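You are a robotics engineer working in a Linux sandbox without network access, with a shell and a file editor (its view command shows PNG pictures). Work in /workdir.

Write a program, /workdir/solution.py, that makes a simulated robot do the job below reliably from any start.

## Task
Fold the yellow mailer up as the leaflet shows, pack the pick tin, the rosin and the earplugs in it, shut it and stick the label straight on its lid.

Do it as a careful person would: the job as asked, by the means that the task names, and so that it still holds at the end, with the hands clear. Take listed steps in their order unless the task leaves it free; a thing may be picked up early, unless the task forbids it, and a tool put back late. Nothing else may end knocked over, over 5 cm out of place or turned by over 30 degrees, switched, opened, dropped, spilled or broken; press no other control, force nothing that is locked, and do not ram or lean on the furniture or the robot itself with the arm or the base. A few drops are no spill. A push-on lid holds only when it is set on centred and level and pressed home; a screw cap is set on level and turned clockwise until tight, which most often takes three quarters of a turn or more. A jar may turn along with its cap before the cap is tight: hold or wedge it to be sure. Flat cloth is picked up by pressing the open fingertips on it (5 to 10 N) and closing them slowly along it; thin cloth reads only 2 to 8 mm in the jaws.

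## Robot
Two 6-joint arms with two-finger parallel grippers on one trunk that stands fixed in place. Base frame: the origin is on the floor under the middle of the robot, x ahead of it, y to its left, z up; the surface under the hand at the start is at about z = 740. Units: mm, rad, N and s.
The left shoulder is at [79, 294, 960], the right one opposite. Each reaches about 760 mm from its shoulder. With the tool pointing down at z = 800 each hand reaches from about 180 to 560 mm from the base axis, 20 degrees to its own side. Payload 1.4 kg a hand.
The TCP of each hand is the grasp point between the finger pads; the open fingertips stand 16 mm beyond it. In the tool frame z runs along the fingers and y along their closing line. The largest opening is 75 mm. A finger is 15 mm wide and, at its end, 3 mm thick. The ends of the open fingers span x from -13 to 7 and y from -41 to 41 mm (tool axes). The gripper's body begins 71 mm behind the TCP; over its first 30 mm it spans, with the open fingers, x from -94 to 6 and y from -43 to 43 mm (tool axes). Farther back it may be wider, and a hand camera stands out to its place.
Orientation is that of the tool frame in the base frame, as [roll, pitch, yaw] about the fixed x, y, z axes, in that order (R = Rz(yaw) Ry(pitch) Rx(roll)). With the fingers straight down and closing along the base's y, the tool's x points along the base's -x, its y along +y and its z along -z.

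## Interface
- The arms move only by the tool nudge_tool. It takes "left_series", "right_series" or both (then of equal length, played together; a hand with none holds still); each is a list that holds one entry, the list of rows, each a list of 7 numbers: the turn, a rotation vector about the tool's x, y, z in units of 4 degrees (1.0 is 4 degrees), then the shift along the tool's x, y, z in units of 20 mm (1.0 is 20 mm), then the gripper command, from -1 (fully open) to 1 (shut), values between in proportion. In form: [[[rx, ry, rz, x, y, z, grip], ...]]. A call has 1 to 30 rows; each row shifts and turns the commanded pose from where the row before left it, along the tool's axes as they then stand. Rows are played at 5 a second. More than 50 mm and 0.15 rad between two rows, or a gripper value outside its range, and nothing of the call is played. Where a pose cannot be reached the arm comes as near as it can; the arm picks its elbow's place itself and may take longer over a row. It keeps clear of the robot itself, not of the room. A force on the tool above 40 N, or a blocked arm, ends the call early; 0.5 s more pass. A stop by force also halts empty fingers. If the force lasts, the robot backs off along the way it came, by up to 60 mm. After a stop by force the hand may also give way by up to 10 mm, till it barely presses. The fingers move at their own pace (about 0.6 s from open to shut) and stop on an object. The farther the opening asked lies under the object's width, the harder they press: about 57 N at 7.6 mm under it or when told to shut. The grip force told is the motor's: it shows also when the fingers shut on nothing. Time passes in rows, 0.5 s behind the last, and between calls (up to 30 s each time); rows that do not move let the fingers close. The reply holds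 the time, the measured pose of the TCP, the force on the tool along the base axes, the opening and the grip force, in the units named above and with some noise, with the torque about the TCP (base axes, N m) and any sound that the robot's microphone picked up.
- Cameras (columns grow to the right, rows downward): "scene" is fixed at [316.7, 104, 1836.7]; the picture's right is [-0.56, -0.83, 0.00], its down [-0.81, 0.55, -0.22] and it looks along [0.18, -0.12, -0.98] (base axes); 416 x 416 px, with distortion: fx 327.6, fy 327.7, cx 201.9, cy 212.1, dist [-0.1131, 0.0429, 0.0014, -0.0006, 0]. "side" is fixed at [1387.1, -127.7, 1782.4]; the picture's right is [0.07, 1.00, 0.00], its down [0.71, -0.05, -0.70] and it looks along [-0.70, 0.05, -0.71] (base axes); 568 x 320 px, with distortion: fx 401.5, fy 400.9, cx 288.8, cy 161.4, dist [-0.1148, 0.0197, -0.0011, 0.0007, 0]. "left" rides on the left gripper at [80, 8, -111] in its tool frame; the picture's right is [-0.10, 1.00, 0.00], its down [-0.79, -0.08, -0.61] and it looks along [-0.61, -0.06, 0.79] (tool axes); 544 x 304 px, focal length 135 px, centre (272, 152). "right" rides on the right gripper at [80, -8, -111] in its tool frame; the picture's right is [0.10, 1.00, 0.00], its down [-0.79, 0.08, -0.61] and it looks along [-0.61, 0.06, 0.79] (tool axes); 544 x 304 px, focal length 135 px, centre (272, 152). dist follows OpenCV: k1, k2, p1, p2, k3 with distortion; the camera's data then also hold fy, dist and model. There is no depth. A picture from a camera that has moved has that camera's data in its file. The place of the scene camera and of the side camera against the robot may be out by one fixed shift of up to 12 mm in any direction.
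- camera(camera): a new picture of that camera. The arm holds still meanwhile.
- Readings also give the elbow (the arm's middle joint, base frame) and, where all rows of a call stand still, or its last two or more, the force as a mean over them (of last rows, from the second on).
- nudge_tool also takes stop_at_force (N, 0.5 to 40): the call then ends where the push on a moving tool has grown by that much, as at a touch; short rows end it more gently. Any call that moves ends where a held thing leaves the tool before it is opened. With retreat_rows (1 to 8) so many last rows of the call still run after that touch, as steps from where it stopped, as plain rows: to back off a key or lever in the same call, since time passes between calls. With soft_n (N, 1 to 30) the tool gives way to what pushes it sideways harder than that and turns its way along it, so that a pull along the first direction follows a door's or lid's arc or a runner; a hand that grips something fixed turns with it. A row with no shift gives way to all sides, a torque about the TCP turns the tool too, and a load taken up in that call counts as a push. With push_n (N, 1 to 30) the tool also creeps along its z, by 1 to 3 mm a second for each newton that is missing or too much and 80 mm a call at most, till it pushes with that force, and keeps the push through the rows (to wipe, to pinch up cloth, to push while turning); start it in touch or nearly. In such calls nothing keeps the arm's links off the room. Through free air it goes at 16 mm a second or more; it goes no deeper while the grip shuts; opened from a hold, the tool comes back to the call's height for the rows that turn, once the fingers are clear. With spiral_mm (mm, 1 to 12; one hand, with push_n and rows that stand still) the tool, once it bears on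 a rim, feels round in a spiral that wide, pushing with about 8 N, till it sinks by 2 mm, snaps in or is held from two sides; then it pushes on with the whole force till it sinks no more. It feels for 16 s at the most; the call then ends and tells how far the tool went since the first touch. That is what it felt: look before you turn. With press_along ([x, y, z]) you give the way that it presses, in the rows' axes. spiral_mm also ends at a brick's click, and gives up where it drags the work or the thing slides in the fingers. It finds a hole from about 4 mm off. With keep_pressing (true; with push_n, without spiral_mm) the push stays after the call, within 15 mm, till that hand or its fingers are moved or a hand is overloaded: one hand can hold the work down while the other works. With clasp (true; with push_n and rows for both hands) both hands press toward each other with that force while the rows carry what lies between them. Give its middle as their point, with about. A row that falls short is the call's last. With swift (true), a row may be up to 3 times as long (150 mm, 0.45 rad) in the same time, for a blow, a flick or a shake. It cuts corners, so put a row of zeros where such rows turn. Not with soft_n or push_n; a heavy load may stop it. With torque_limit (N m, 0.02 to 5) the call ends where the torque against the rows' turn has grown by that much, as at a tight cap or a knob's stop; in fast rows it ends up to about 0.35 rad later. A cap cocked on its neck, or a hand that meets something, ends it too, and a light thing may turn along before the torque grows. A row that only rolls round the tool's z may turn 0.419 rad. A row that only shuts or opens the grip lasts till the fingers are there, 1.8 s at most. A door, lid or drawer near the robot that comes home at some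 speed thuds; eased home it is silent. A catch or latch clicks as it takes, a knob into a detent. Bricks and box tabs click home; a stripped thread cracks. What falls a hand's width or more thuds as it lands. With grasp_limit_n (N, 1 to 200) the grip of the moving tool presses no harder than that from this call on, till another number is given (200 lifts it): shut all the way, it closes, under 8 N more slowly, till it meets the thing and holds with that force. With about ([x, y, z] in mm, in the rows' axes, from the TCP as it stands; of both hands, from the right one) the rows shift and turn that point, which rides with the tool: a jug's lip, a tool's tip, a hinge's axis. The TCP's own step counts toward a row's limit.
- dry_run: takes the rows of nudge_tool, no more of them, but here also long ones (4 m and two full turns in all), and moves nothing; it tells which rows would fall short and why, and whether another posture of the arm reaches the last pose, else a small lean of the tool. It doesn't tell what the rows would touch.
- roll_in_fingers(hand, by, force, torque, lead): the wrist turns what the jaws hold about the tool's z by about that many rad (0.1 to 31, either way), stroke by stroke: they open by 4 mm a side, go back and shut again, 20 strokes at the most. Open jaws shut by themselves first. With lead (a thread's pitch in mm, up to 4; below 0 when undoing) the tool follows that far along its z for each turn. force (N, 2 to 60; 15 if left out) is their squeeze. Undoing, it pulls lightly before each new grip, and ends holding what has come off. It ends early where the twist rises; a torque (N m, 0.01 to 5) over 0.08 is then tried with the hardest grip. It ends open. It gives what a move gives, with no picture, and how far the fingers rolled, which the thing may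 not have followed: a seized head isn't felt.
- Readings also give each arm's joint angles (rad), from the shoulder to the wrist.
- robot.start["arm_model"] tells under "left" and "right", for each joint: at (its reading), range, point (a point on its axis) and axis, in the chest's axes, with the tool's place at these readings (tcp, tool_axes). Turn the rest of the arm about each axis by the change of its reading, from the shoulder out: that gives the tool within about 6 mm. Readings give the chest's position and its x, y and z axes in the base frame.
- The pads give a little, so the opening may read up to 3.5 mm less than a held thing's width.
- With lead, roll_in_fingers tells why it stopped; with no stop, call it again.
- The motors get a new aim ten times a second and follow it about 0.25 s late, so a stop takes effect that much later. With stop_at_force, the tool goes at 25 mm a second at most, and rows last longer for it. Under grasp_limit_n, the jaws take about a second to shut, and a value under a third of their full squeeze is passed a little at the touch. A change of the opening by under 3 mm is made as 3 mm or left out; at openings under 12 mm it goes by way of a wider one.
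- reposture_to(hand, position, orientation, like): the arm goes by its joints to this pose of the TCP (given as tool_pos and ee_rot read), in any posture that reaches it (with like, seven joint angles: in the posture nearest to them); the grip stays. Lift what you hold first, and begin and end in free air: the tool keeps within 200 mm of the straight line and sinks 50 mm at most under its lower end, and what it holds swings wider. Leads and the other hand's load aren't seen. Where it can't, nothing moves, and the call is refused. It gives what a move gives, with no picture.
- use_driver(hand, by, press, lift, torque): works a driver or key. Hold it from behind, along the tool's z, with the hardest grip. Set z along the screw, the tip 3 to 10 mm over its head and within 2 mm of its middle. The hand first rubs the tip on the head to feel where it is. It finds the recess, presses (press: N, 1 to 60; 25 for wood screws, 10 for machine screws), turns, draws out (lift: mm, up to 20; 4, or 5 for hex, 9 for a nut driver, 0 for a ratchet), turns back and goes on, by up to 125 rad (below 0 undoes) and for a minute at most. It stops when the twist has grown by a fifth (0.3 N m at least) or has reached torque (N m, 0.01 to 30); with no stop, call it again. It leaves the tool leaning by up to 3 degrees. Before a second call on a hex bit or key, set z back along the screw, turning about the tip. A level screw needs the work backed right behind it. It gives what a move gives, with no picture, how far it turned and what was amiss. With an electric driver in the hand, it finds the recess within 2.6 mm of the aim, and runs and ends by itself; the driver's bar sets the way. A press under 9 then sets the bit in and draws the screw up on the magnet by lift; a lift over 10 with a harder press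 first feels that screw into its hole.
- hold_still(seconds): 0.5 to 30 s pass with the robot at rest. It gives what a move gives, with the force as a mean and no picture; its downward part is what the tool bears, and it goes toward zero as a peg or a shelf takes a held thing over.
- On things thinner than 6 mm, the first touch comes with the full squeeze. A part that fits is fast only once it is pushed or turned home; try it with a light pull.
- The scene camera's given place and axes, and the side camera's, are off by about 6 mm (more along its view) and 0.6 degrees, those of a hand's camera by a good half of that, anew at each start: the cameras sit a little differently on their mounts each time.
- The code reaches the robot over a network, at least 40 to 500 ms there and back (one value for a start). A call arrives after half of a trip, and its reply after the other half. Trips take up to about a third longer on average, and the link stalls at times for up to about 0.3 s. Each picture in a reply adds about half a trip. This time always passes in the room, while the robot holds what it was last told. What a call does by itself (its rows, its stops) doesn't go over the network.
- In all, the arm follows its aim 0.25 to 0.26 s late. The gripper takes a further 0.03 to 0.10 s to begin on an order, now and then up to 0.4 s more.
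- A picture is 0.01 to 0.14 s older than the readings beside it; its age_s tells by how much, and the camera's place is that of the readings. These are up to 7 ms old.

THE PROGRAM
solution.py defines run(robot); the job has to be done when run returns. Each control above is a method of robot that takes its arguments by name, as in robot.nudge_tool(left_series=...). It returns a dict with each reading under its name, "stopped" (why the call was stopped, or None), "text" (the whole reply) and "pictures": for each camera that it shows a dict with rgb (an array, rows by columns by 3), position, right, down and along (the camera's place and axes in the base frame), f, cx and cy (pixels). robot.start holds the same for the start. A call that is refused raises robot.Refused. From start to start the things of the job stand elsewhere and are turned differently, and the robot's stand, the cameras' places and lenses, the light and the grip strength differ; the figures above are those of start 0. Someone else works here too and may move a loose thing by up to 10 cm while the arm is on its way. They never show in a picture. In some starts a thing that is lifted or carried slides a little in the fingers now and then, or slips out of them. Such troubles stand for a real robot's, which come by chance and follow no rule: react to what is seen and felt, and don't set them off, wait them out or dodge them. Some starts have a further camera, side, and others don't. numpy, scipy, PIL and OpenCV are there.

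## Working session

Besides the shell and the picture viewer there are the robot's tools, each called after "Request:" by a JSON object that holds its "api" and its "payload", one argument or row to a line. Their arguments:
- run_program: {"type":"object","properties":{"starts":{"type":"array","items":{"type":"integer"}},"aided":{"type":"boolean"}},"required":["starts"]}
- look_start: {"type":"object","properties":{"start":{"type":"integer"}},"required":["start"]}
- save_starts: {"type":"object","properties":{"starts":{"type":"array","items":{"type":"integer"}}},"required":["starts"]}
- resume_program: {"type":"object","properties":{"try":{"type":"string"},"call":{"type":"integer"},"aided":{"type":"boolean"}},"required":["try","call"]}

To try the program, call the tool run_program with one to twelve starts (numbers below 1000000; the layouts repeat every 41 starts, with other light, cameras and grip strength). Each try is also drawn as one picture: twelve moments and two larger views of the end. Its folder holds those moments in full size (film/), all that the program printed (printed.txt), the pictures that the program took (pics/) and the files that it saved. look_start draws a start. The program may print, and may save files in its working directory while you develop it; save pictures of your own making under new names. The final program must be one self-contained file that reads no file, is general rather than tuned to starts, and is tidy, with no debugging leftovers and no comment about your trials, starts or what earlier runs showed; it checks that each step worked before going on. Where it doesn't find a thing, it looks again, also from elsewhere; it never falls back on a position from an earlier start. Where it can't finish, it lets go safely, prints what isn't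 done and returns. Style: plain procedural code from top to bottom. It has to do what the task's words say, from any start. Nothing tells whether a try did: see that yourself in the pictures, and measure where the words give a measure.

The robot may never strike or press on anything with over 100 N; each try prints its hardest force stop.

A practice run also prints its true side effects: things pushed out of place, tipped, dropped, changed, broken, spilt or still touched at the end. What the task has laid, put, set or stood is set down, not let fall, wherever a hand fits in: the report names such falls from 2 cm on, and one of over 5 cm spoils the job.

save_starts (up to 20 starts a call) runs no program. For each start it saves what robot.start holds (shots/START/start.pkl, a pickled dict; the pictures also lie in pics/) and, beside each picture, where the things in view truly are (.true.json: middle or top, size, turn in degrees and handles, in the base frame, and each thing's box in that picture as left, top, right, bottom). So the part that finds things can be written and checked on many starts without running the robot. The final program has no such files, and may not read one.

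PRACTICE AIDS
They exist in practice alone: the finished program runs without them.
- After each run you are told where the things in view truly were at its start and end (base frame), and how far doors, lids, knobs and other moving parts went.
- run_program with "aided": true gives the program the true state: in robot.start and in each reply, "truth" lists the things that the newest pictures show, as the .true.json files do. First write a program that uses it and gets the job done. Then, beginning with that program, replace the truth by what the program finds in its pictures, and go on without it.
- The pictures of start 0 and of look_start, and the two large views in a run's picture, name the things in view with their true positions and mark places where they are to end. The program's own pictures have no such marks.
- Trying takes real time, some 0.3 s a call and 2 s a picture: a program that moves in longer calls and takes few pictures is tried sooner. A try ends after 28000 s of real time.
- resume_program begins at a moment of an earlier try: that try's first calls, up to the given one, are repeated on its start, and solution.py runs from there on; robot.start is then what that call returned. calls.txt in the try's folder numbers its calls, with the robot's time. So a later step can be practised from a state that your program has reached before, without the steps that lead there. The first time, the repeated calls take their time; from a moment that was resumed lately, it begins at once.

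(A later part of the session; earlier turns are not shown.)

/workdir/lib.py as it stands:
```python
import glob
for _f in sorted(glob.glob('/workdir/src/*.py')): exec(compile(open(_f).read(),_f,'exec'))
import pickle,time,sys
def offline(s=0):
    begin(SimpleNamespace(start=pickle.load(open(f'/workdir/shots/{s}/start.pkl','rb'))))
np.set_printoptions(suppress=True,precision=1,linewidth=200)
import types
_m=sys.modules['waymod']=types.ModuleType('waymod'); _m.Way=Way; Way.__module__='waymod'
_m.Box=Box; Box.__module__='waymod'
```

View /workdir/v/m.png

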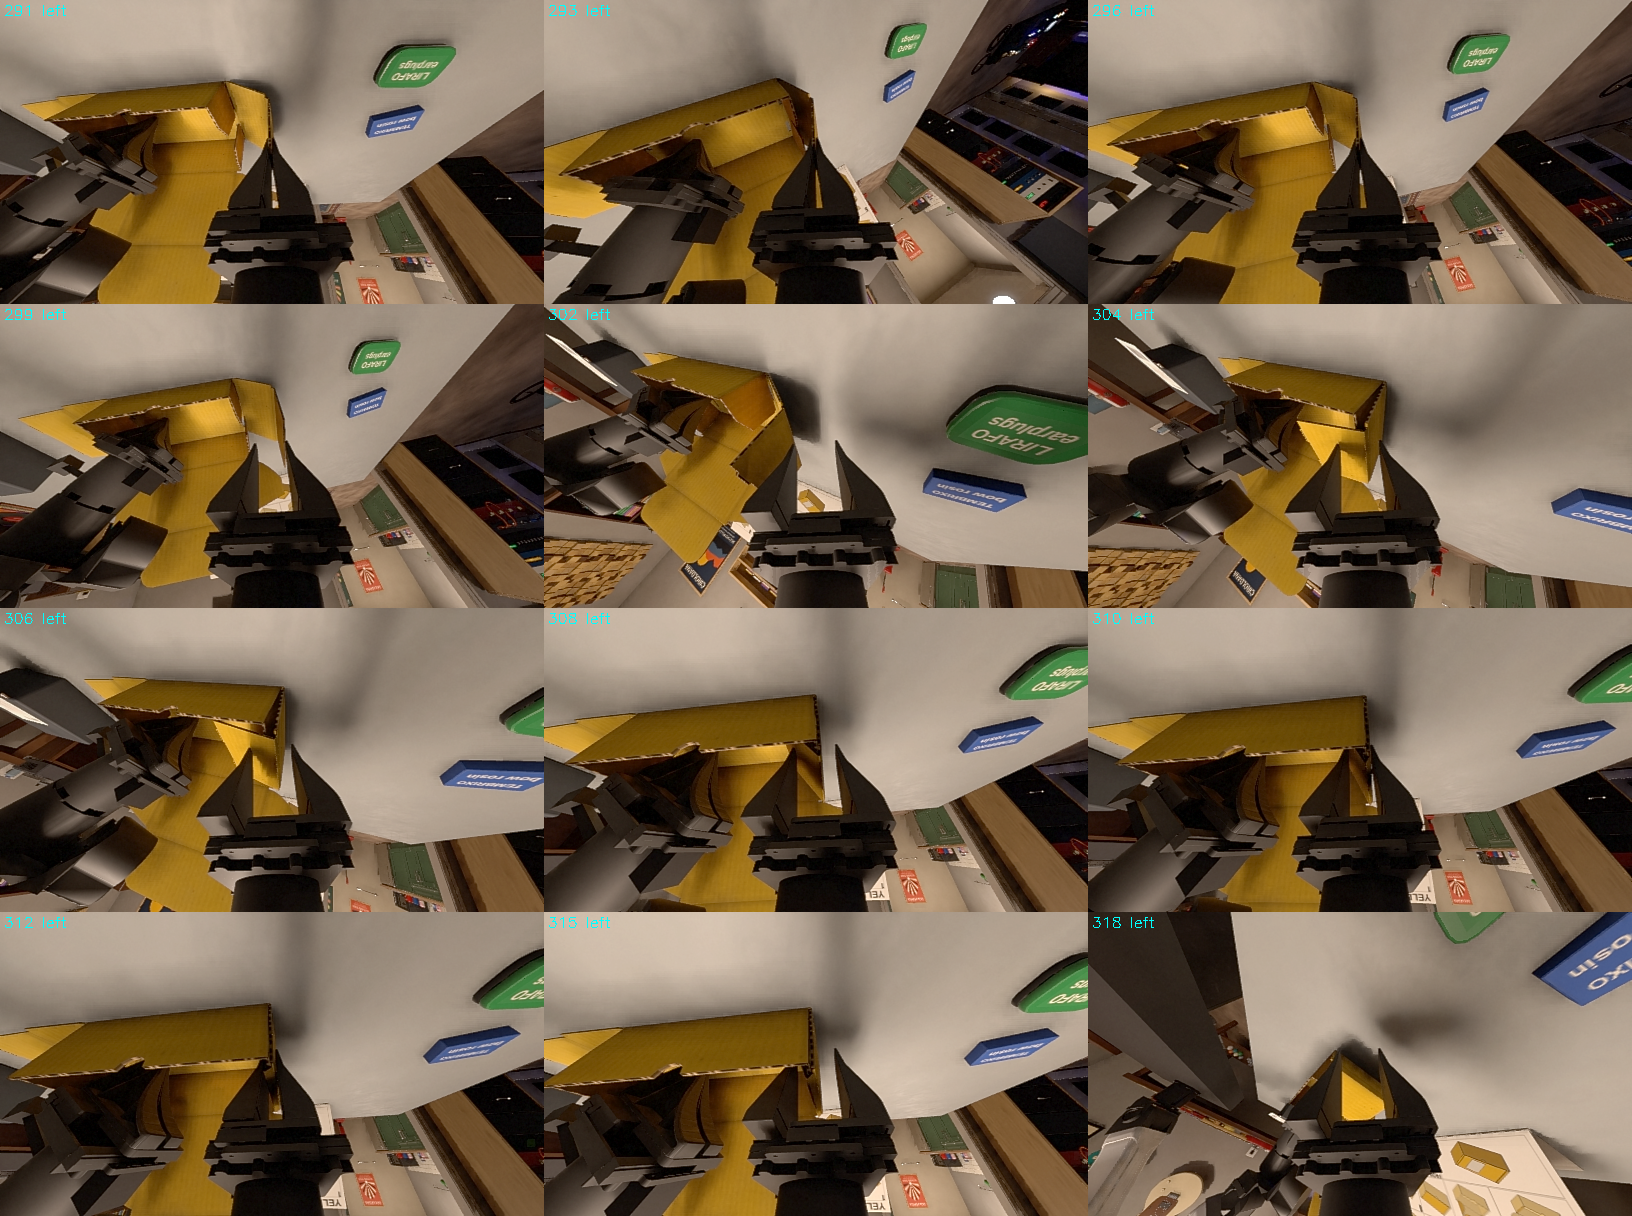

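```bash
cd /workdir; ls
```

```text
__pycache__
a.txt
b.txt
cal1.pkl
cal1.py
cal2.py
cal3.py
cam.py
chk.py
dev.py
devlib.py
fake.py
fit0.py
geo.py
hv.py
kin.py
lag.py
lib.py
mont.py
o.sh
pics
reach.py
runs
shots
show.py
sim.py
solution.py
src
start0
t.py
top.py
truth.py
v
```

```bash
cd /workdir; cat src/10_motion.py
```

```text
"""Fold the mailer, pack it, shut it and label it.

Lengths are in mm, forces in N, angles of poses and creases in degrees.
"""
import itertools
from collections import namedtuple
from types import SimpleNamespace

import cv2
import numpy as np
from scipy.ndimage import map_coordinates
from scipy.sparse.csgraph import dijkstra
from scipy.spatial.distance import cdist
from scipy.spatial.transform import Rotation

HANDS = ('left', 'right')
SIDE = {'left': 1, 'right': -1}
OTHER = {'left': 'right', 'right': 'left'}
TABLE = 740.0
UP = np.array([0.0, 0.0, 1.0])

S = SimpleNamespace()  # the robot and all that is known so far


class GiveUp(Exception):
    """A step of the job cannot be done."""


# ---------------------------------------------------------------- geometry

def turn(axis, rad):
    x, y, z = axis
    k = np.array([[0, -z, y], [z, 0, -x], [-y, x, 0]])
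    return np.eye(3) + np.sin(rad) * k + (1 - np.cos(rad)) * k @ k


def rot_x(deg):
    return turn((1, 0, 0), np.radians(deg))


def rot_y(deg):
    return turn((0, 1, 0), np.radians(deg))


def rot_z(deg):
    return turn((0, 0, 1), np.radians(deg))


def from_vector(vector):
    size = np.linalg.norm(vector)
    return turn(vector / size, size) if size > 1e-12 else np.eye(3)


def to_vector(rot):
    return Rotation.from_matrix(rot).as_rotvec()


def vec(*values):
    return np.array(values, float)


def unit(vector):
    return vector / np.linalg.norm(vector, axis=-1, keepdims=True).clip(1e-9)


def cos(deg):
    return np.cos(np.radians(deg))


def sin(deg):
    return np.sin(np.radians(deg))


def wrap(deg, period=360):
    return (deg + period / 2) % period - period / 2


def tool(yaw=0, tilt=0, roll=0, spin=0):
    """Tool pointing down, its fingers tilted ahead and rolled to the left, all turned by yaw."""
    return rot_z(yaw) @ rot_x(roll) @ rot_y(-tilt) @ np.diag([-1.0, 1, -1]) @ rot_z(spin)


# ---------------------------------------------------------------- arms

JOINTS = [0, 1, 3, 4, 5, 6]                         # the readings that belong to real joints
STIFFNESS = vec(80, 80, 80, 10, 10, 10)             # N m / rad
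STICTION = vec(4.5, 14, 11, 7, 7.5, 7) / 1000       # rad by which a joint trails its aim
TIP = vec(0, 0, 14)                                 # end of the shut fingers in the tool frame
OPEN, SHUT = 75, 0

Way = namedtuple('Way', 'point rot force tip jaws', defaults=((0, 0, 0), TIP, None))


def read_arm(hand):
    model = S.reading['arm_model'][hand]
    chest = np.array(S.reading['chest position'])
    return SimpleNamespace(
        at=np.array(model['at'])[JOINTS], limits=np.array(model['range'])[JOINTS],
        points=np.array(model['point'])[JOINTS] + chest, axes=unit(np.array(model['axis'])[JOINTS]),
        tcp=np.array(model['tcp']) + chest, rot=Rotation.from_matrix(np.array(model['tool_axes']).T).as_matrix(),
        offset=np.zeros(6), mount=np.zeros(6), opening=OPEN, load=[])


def forward(hand, q):
    """Place, orientation and Jacobian of the TCP."""
    arm = S.arm[hand]
    rot, shift, points, axes = np.eye(3), np.zeros(3), [], []
    for point, axis, angle in zip(arm.points, arm.axes, q - arm.at):
        points.append(rot @ point + shift)
        axes.append(rot @ axis)
        rot = rot @ turn(axis, angle)
        shift = points[-1] - rot @ point
    tcp = rot @ arm.tcp + shift
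    return tcp, rot @ arm.rot, np.vstack([np.cross(axes, tcp - points).T, np.transpose(axes)])


def inverse(hand, tcp, rot, near):
    """Joint angles for a pose, or None where it is out of reach."""
    arm = S.arm[hand]
    low, high = (arm.limits + arm.offset[:, None] + [0.03, -0.03]).T
    weight = vec(1, 1, 1, 200, 200, 200)
    for q in (near, vec(0.5, 0.7, 1.4, 0.7, 1.57, 1.2), vec(0.5, 0.7, 1.4, 0.7, 1.57, -1.2)):
        for _ in range(40):
            here, facing, jacobian = forward(hand, q)
            miss = np.r_[tcp - here, to_vector(rot @ facing.T)] * weight
            if np.linalg.norm(miss) < 0.05:
                return q
            jacobian = jacobian * weight[:, None]
            change = np.linalg.solve(jacobian.T @ jacobian + 25 * np.eye(6), jacobian.T @ miss)
            q = np.clip(q + change * min(1, 0.4 / np.abs(change).max()), low, high)
    return None


def joints_for(hand, way, near=None):
    near = S.arm[hand].goal if near is None else near
    return inverse(hand, way.point - way.rot @ way.tip, way.rot, near)


def read_joints(hand):
    return np.array(S.reading[hand + '_joint angles'])[JOINTS]


def read_pose(hand):
    return (np.array(S.reading[hand + '_tool_pos']),
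            Rotation.from_euler('xyz', S.reading[hand + '_ee_rot']).as_matrix())


def where(hand, tip=TIP):
    """Where a point of the tool really is, and how the tool is turned."""
    tcp, rot, _ = forward(hand, read_joints(hand) + S.arm[hand].offset)
    return Way(tcp + rot @ tip, rot, tip=tip)


def felt(hand):
    return np.array(S.reading.get(hand + '_mean force', S.reading[hand + '_contact_force']))


def opening(hand):
    return S.reading[hand + '_opening']


def take_over(hand):
    """Plan on from where the arm has come to rest."""
    arm = S.arm[hand]
    arm.aim, arm.goal = read_pose(hand), read_joints(hand) + arm.offset
    arm.force, arm.drift = np.zeros(3), np.zeros(6)


def motor_aim(hand, motors):
    arm = S.arm[hand]
    return *forward(hand, np.clip(motors, *(arm.limits + [0.005, -0.005]).T))[:2], arm.opening


def aim_for(hand, q, force, tip):
    """The pose to command so that the soft arm rests at q while its tip pushes with this force."""
    arm = S.arm[hand]
    arm.drift = np.clip(arm.drift + (q - arm.goal) / 0.004, -1, 1)
    arm.goal, arm.force = q, force
    _, rot, jacobian = forward(hand, q)
    torque = (jacobian[:3].T @ force + jacobian[3:].T @ np.cross(rot @ tip, force)) / 1000
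    motors = q - arm.offset + torque / STIFFNESS + arm.drift * STICTION
    return motor_aim(hand, motors)


def plan(hand, ways, step):
    """Aims that lead the tip along straight lines through these ways."""
    arm, aims = S.arm[hand], []
    for way in ways:
        arm.opening = arm.opening if way.jaws is None else way.jaws
        tcp, rot, _ = forward(hand, arm.goal)
        point, force, swing = tcp + rot @ way.tip, arm.force, to_vector(rot.T @ way.rot)
        rows = np.linalg.norm([way.point - point, swing, way.force - force], axis=1) / (step, 0.1, 4)
        rows = max(1, int(np.ceil(rows.max() - 0.02)))
        for share in np.arange(1, rows + 1) / rows:
            between = Way(point + share * (way.point - point), rot @ from_vector(share * swing), tip=way.tip)
            q = joints_for(hand, between)
            if q is None or np.abs(q - arm.goal).max() > 0.7:
                take_over(hand)
                raise GiveUp(f'the {hand} hand cannot reach {np.round(between.point)}')
            aims.append(aim_for(hand, q, force + share * (way.force - force), way.tip))
    return aims


def rows_to(hand, aims):
    """Rows of nudge_tool that pass through these aims."""
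    arm, rows = S.arm[hand], []
    for tcp, rot, jaws in aims:
        start, facing = arm.aim
        swing = to_vector(facing.T @ rot)
        parts = int(max(np.linalg.norm(tcp - start) / 49, np.linalg.norm(swing) / 0.147)) + 1
        for part in range(parts):
            shift = (facing @ from_vector(swing * part / parts)).T @ (tcp - start)
            row = np.r_[np.degrees(swing) / 4 / parts, shift / 20 / parts, 1 - 2 * jaws / OPEN]
            rows.append(row.tolist())
        arm.aim = (tcp, rot)
    return rows


def play(aims, rest=0, **options):
    """Play the aims of one or both hands; tells whether they were played to their end."""
    rows = {hand: rows_to(hand, aims[hand]) for hand in aims}
    count = max(map(len, rows.values())) + rest
    for hand in rows:
        rows[hand] += rows_to(hand, [(*S.arm[hand].aim, S.arm[hand].opening)] * (count - len(rows[hand])))
    for first in range(0, count, 30):
        series = {hand + '_series': [rows[hand][first:first + 30]] for hand in rows}
        S.reading = S.robot.nudge_tool(**series, **options)
        if S.reading['stopped'] or 'out of reach' in S.reading['text']:
            for hand in rows:
                take_over(hand)
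            return False
    return True


def move(hand, *ways, step=30, rest=0, jaws=None, **options):
    """Lead the tip along straight lines, by step mm a row."""
    if jaws is not None:
        S.arm[hand].opening = jaws
    return play({hand: plan(hand, ways, step)}, rest, **options)


def plan_swing(hand, ways):
    """Aims that turn all joints evenly from way to way."""
    arm, aims = S.arm[hand], []
    for way in ways:
        start, end = arm.goal, joints_for(hand, way)
        if end is None:
            take_over(hand)
            raise GiveUp(f'the {hand} hand cannot reach {np.round(way.point)}')
        rows = int(np.linalg.norm((end - start) * vec(1.3, 1, 1, 1, 1, 1)) / 0.12) + 1
        aims += [aim_for(hand, start + (end - start) * row / rows, np.zeros(3), TIP) for row in range(1, rows + 1)]
    return aims


def swing(hand, *ways, rest=0, jaws=None):
    """Go through free air."""
    if jaws is not None:
        S.arm[hand].opening = jaws
    return play({hand: plan_swing(hand, ways)}, rest)


def settle(hand, within=1.5):
    """Take up what the joints' friction has left of the last move."""
    arm = S.arm[hand]
    for _ in range(3):
        miss = arm.goal - arm.offset - read_joints(hand)
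        if np.linalg.norm(forward(hand, arm.goal)[0] - where(hand, np.zeros(3)).point) < within:
            return
        off = np.abs(miss) > 0.002
        onward = arm.drift * miss > 0
        drift = np.where(onward, arm.drift + miss / STICTION, 0.9 * np.sign(miss))
        arm.drift = np.where(off, drift, 0).clip(-2.5, 2.5)
        play({hand: [motor_aim(hand, arm.goal - arm.offset + arm.drift * STICTION)]}, rest=1)


def set_jaws(hand, width, rest=3, **options):
    S.arm[hand].opening = width
    return play({hand: []}, rest, **options)


def wait(seconds):
    S.reading = S.robot.hold_still(seconds=seconds)


def begin(robot):
    S.robot, S.reading = robot, robot.start
    S.arm = {hand: read_arm(hand) for hand in HANDS}
    S.things = {'stand': STAND}
    for hand in HANDS:
        take_over(hand)
```

```bash
cd /workdir; cat src/40_fold.py; cat devlib.py; cat solution.py
```

```text
# ---------------------------------------------------------------- holding and creasing

def spot(x, y, z=0):
    """The place in the room of a point in the mailer's frame."""
    return vec(S.mailer['x'], S.mailer['y'], TABLE) + rot_z(S.mailer['yaw']) @ (x, y, z)


def facing(hand, *angles, **named):
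    """A hand's orientation in the mailer's frame."""
    return rot_z(S.mailer['yaw']) @ hand_tool(hand, *angles, **named)


def lowest_corner(rot, y=0):
    """The corner of the fingertips that touches first from above."""
    return TIP + (-5 * np.clip(rot[2, 0] / 0.1, -1, 1), y, 0)


def together(ways, step=30, rest=0):
    return play({hand: plan(hand, ways[hand], step) for hand in ways}, rest)


def press(ways, force, jaws):
    """Come down on the card with these hands and keep pressing on it."""
    for hand, way in ways.items():
        S.arm[hand].pressing = way
        travel(hand, way._replace(point=way.point + 35 * UP), jaws)
    together({hand: [way._replace(point=way.point + 10 * UP)] for hand, way in ways.items()}, step=20)
    together({hand: [way._replace(force=-3 * UP), way._replace(force=-force * UP)] for hand, way in ways.items()},
             step=4, rest=1)


def hold(hand, point, rot, force=18, jaws=SHUT):
    press({hand: Way(point, rot, tip=lowest_corner(rot))}, force, jaws)


def let_go(*hands, rise=35):
    ways = {hand: S.arm[hand].pressing for hand in hands}
    ways = {hand: way._replace(point=where(hand, way.tip).point * (1, 1, 0) + way.point * UP)
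            for hand, way in ways.items()}
    together({hand: [way] for hand, way in ways.items()}, rest=1)
    together({hand: [way._replace(point=way.point + up * UP) for up in (10, rise)] for hand, way in ways.items()})


def slide(x, y, yaw, points):
    """Slide the mailer under the fingertips of both hands."""
    def fingertip(hand):
        return Way(spot(*points[hand]), facing(hand, 0, 0, -10))

    start, end = vec(*(S.mailer[name] for name in ('x', 'y', 'yaw'))), vec(x, y, yaw)
    press({hand: fingertip(hand) for hand in HANDS}, 7, SHUT)
    ways = {hand: [] for hand in HANDS}
    for share in np.linspace(0, 1, 2 + int(np.linalg.norm((end - start) * (1, 1, 4)) / 8))[1:]:
        S.mailer.update(zip(('x', 'y', 'yaw'), start + share * (end - start)))
        for hand in HANDS:
            before, S.arm[hand].pressing = S.arm[hand].pressing, fingertip(hand)
            ways[hand].append(fingertip(hand)._replace(force=2.5 * unit(fingertip(hand).point - before.point) - 7 * UP))
    together(ways, rest=1)
    for _ in range(4):
        miss = {hand: (spot(*points[hand]) - where(hand).point) * (1, 1, 0) for hand in HANDS}
        if max(map(np.linalg.norm, miss.values())) < 3:
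            break
        ways = {hand: [ways[hand][-1]._replace(point=ways[hand][-1].point + miss[hand])] for hand in HANDS}
        together(ways, step=6, rest=1)
    let_go(*HANDS)


def on_arc(name, x, y, angle):
    """With a crease at this angle: a point of its panel, the way out from the crease and the way it folds."""
    rot, shift = unfold({**S.mailer, name: angle})[name]
    return shift + rot @ (x, y, 0), rot @ (*PANELS[name].outward, 0), rot[:, 2]


def pry(hand, name, x, y, rot, tip, jaws, to, push=9, bend=1.3):
    """Raise a panel by the friction of a finger's pad, which pushes on its edge toward the crease."""
    edge, out, _ = on_arc(name, x, y, 0)
    edge = edge - CARD / 2 * UP
    travel(hand, Way(edge + 8 * out + 40 * UP, rot, tip=tip), jaws)
    move(hand, Way(edge + 6 * out + 9 * UP, rot, tip=tip), step=20, rest=1)
    settle(hand)
    move(hand, Way(edge + 5 * out + UP, rot, -UP, tip), step=2, rest=1)
    edge[2] = where(hand, tip).point[2]
    for _ in range(5):
        move(hand, Way(edge, rot, -UP - 3 * out, tip), step=2, rest=1)
        if felt(hand)[2] < 6:
            break
        edge = edge + 0.7 * UP
    move(hand, Way(edge, rot, -3 * UP - push * out, tip), step=3, rest=1)
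    ways = []
    for angle in np.arange(4, to + 1, 4):
        point, along, normal = on_arc(name, x, y, angle)
        ways.append(Way(point - CARD / 2 * normal, rot, bend * normal - push * along, tip))
    move(hand, *ways, step=10, rest=3)
    move(hand, Way(point + 20 * along, rot, tip=tip), Way(point + 20 * along + 40 * out, rot, tip=tip), step=15)


def leaning(hand, back, aside):
    """Jaws opening toward the front and back; the hand leans toward the front and out to its own side."""
    return rot_z(S.mailer['yaw']) @ rot_y(-back) @ hand_tool(hand, -90, aside)


def shove(name, x, y, rot, tip, bite, angles, bend, push):
    """Ways for a finger's pad that pushes a panel at its edge (x, y), with bite mm of the pad beyond the edge."""
    ways = []
    for angle in angles:
        edge, along, normal = on_arc(name, x, y, angle)
        beyond = rot[:, 2] if rot[:, 2] @ normal < 0 else -along
        force = bend * normal - np.interp(angle, *push) * along
        ways.append(Way(edge - CARD / 2 * normal + bite * beyond, rot, force, tip))
    return ways


# Which hand raises a wall by its ear, where and how askew it pinches, and the ear's angle on the way.
STROKE = (0, 30, 60, 90, 120, 146)
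RAISING = {'back': ('left', (108, 124, 0), 23, (42, 38, 27, 8, -10, -15)),
           'front': ('right', (-113, -128, 0), 31, (40, 37, 30, 6, -17, -24))}


def ear_grip(wall, angle):
    """The grip on a wall's ear when the wall stands at this angle."""
    hand, point, askew, bends = RAISING[wall]
    ear = f'{hand} {wall} ear'
    rot, shift = unfold({**S.mailer, wall: angle, ear: np.interp(angle, STROKE, bends)})[ear]
    return Way(shift + rot @ point, rot @ rot_z(-askew) @ hand_tool(hand, roll=-90))


# For the ears of each wall: where the fingertips push, and the hand's angles at 0 and at 145 degrees.
TUCKING = {'back': (82, (-15, 5, -60), (15, 20, -60)), 'front': (-77, (-80, 45, 30), (-84, 50, 0))}


def behind_ear(hand, wall, angle, force=0):
    x, first, last = TUCKING[wall]
    point, _, normal = on_arc(f'{hand} {wall} ear', x, SIDE[hand] * 140, angle)
    rot = facing(hand, *(vec(*first) + (vec(*last) - first) * np.clip(angle / 145, 0, 1)))
    return Way(point - 6 * normal, rot, force * normal)


def backed_off(way, by):
    return Way(way.point - by * way.rot[:, 2], way.rot, tip=way.tip)


def behind_wall(hand, wall, angle, force=0):
    x, y, angles = {'back': (95, 88, (-6, 4, -64)), 'front': (-117, 70, (-80, 35, 32))}[wall]
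    point, _, normal = on_arc(wall, x, SIDE[hand] * y, angle)
    return Way(point - 6 * normal, facing(hand, *angles), force * normal)


def on_inner(hand, outer, inner, x, reach):
    """With the side walls at these angles: the inner one's orientation, and its point at reach from its crease."""
    share = np.clip((inner - 90) / 90, 0, 1)
    state = {**S.mailer, hand + ' outer': outer, hand + ' rim': 90 * share, hand + ' inner': inner - 90 * share}
    rot, shift = unfold(state)[hand + ' inner']
    return rot, shift + rot @ (x, SIDE[hand] * (184 + reach), 0)


def inner_grip(hand, outer, inner):
    rot, point = on_inner(hand, outer, inner, -30, 46)
    return Way(point, rot @ hand_tool(hand, 0, 15, -90))


def over_the_top(hand, outer, inner, lean, jaws, reach=29, force=2.5):
    """The way in which the inner finger's tip pushes the inner wall."""
    rot, point = on_inner(hand, outer, inner, -20, reach)
    return Way(point - CARD * rot[:, 2], facing(hand, 0, 18, -lean), force * rot[:, 2],
               TIP - (0, SIDE[hand] * (jaws / 2 + 1.5), 0), jaws)
exec(open('/workdir/lib.py').read())
import traceback,os,copy
D=SimpleNamespace(n=0,log=[],truth={},t0=time.time())
class Wrap:
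    def __init__(s,r): s._r=r; s.start=r.start; s.Refused=r.Refused
    def __getattr__(s,k):
        f=getattr(s._r,k)
        def g(**a):
            r=f(**a); D.n+=1
            for t in r.get('truth') or []: D.truth[t['name'].replace('yellow mailer ','')]=t
            if k=='camera':
                D.log.append(dict(n=D.n,cam=a['camera'],pic=r['pictures'][a['camera']],reading={x:y for x,y in S.reading.items() if x not in('pictures','truth','text')},truth=copy.deepcopy(D.truth),arm=copy.deepcopy(S.arm),mailer=dict(getattr(S,'mailer',{})),tag=getattr(D,'tag','')))
            elif k!='dry_run':
                odd=[l for l in r['text'].split('\n') if l and not l.startswith(('left_','right_','time','chest','stops so','stopped in','left joints','right joints','truth'))]
                if odd or r['stopped']: P('  !',D.n,r['stopped'],odd)
            return r
        return g
def P(*a):
    print(*[np.round(x,1).tolist() if isinstance(x,(np.ndarray,float)) else x for x in a],file=D.f); D.f.flush()
def start(robot,res=None):
    D.f=open('out.txt','w')
    if res:
        run=glob.glob(f'/workdir/runs/{res[0]}*')[0]
        st,D.n,D.truth=pickle.load(open(f'{run}/mark_{res[1]}.pkl','rb')); S.__dict__.update(st); S.robot=Wrap(robot)
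        for a in S.arm.values(): a.load=getattr(a,'load',[])
        if not hasattr(S,'things'): S.things={'stand':STAND,'feeder':Box(vec(387,-373,778),-13,(130,120,76))}
    else:
        begin(Wrap(robot))
        for t in robot.start.get('truth') or []: D.truth[t['name'].replace('yellow mailer ','')]=t
def mark(name):
    pickle.dump(({k:v for k,v in S.__dict__.items() if k!='robot'},D.n,D.truth),open(f'mark_{name}.pkl','wb')); P('== mark',name,'call',D.n,'t',round(S.reading['time']),'real',round(time.time()-D.t0))
NAMES={'front':'front wall','back':'back wall','lid':'','tuck':'tuck flap'}
def tname(k):
    if k in('front','back'): return k+' wall'
    if k=='lid': return 'lid'
    return k.replace('outer','outer wall').replace('inner','inner wall').replace('rim','wall top').replace('wing','lid wing')
def T(*ks,truth=None):
    t=truth or D.truth
    return [t.get(tname(k),{}).get('now') for k in ks]
def TM():
    t=D.truth.get('yellow mailer'); return t and (t['centre'],t['yaw']+90,t.get('tilt'))
def sync(*ks):
    for k in ks or CREASES:
        v=T(k)[0]
        if v is not None: S.mailer[k]=v
def rep(h,*a,tip=TIP,ks=()): P(*a,where(h,tip).point,'F',felt(h),'o',opening(h),T(*ks))
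def experiment(f,res=None):
    def run(robot):
        start(robot,res)
        try: f()
        except Exception: P(traceback.format_exc()[-900:])
        finally: pickle.dump(D.log,open('log.pkl','wb')); P('end call',D.n,'real',round(time.time()-D.t0))
    return run
import re
def dry(tg):
    """tg: hand -> list of ways; returns first short row (0-based) or None, and reason"""
    a={}; n=max(map(len,tg.values()))
    for h,W in tg.items():
        p,R=S.arm[h].aim; rows=[]
        for w in W+[W[-1]]*(n-len(W)):
            t=w.point-w.rot@w.tip; rows.append([*(np.degrees(to_vector(R.T@w.rot))/4).tolist(),*(R.T@(t-p)/20).tolist(),1-2*S.arm[h].opening/75]); p,R=t,w.rot
        a[h+'_series']=[rows]
    t=S.robot.dry_run(**a)['text']; m=re.findall(r'\(row (\d+): ([^;]*)',t)
    if not m: return None,''
    m=min(m,key=lambda x:int(x[0])); return int(m[0])-1,m[1]
def keyed(h,keys,a):
    """keys: rows (angle,pitch,yaw,roll)"""
    k=np.array(keys,float); b,y,r=[np.interp(a,k[:,0],k[:,i]) for i in (1,2,3)]; return rot_z(S.mailer['yaw'])@rot_y(-b)@hand_tool(h,y,0,r,0)
def arcs(h,crease,panel,pt,a0,a1,keys,tip,F,extra=(0,0,0),da=3):
    W=[]
    for b in np.linspace(a0,a1,max(2,int(abs(a1-a0)/da)+1)):
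        rot,shift=unfold({**S.mailer,crease:b})[panel]; W.append(Way(shift+rot@pt,keyed(h,keys,b),F*rot[:,2]+rot@extra,tip))
    return W
def truth_state(off=(7.5,-3.3,-1)):
    sync(); c,y,_=TM(); S.mailer.update(x=c[0]+off[0],y=c[1]+off[1],yaw=wrap(y)+off[2])
def see(h,way,ks=(),tag=''):
    D.tag=tag; v=look(h,way); D.tag=''; truth_state(); m0=dict(S.mailer); m,d=track([v],ks)
    P('see',tag,*[f"{k}:{m[k]:.1f}({m0[k]:.1f})~{d[k]:.1f}" for k in d]); S.mailer.update({k:m[k] for k in('x','y','yaw')})
def loc(p): return rot_z(-S.mailer['yaw'])@(p-spot(0,0,0))
def ear(h,wall,top=148):
    e=f'{h} {wall} ear'; ks=(e,'front','back'); a0=S.mailer[e]; P('--',e)
    w=behind_ear(h,wall,a0-22); travel(h,backed_off(w,45),SHUT); move(h,w,step=12,rest=1)
    for A in (np.arange(a0,50,8),np.linspace(56,top,12)):
        W=[behind_ear(h,wall,a,1.5) for a in A]; move(h,*W,step=10,rest=2); snap(h); rep(h,A[-1],W[-1].point,ks=ks)
    wait(10)
    W=[behind_ear(h,wall,a,0) for a in np.arange(top-10,64,-12)]; move(h,*W,backed_off(W[-1],50),step=15); snap(h); rep(h,'off',ks=ks); P(TM()); sync()
def upright(h,wall):
    a0=S.mailer[wall]; w=behind_wall(h,wall,a0-18); travel(h,backed_off(w,35),SHUT)
    move(h,w,*[behind_wall(h,wall,a,1.3) for a in np.linspace(a0,93,5)],step=10,rest=2); snap(h); P(wall,T(wall))
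    w=behind_wall(h,wall,66); move(h,w,backed_off(w,35),step=12); snap(h); sync(); P(wall,T(wall))
def assume(**k):
    if getattr(D,'fake',0): S.mailer.update({a.replace('_',' '):b for a,b in k.items()})
exec(open('/workdir/devlib.py').read())
def exp():
    h='left'; o='right'; truth_state(); ks=(h+' outer',h+' rim',h+' inner','front','back',h+' front ear',h+' back ear')
    LK=lambda:looking_at(spot(0,SIDE[h]*130,30),facing(h,-50,10,-20),230)
    def go(W,t): move(h,*W,step=10,rest=2); snap(h); rep(h,t,W[-1].point,tip=W[-1].tip,ks=ks)
    C=S.mailer[h+' inner']; g=inner_grip(h,0,62); travel(h,backed_off(g,50),40); move(h,g,step=8,rest=1); set_jaws(h,0,rest=5); snap(h); rep(h,'pinch',ks=ks)
    go([inner_grip(h,a,62-a*.45) for a in np.arange(0,46,5)],'A45')
    go([inner_grip(h,a,62-a*.45) for a in np.arange(50,94,5)],'A90'); wait(8)
    go([inner_grip(h,a,25+(90-a)/2) for a in np.arange(85,54,-5)],'A55'); set_jaws(h,30); move(h,backed_off(inner_grip(h,55,42),45),step=15); snap(h); sync(); P(T(*ks)); mark('lifted')
    assume(left_outer=55,left_inner=42)
    A,C=S.mailer[h+' outer'],S.mailer[h+' inner']+S.mailer[h+' rim']
    w=over_the_top(h,A-10,C,30,42,force=0); travel(h,backed_off(w,40),42); go([w],'at')
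    go([over_the_top(h,a,c,30,42) for a,c in np.linspace((A,C),(90,70),9)],'A90')
    go([over_the_top(h,90,c,l,42) for c,l in np.linspace((70,30),(95,18),5)],'C95')
    mark('over')
    go([over_the_top(h,90,c,l,42,r) for c,l,r in np.linspace((95,18,29),(135,0,42),8)],'C135')
    go([over_the_top(h,90,c,0,13+42*sin(c),42,1.5) for c in np.linspace(140,165,5)],'C165')
    set_jaws(h,0,rest=8,grasp_limit_n=20); snap(h); rep(h,'shut',S.reading[h+'_grip_force'],ks=ks); wait(3)
    w=where(h); set_jaws(h,40,rest=3,grasp_limit_n=200); snap(h); rep(h,'open',ks=ks); take_over(h); move(h,backed_off(w,70),step=15); see(h,LK()); P(T(*ks))
    mark('rolled')
run=experiment(exp,('043','rolled'))
```

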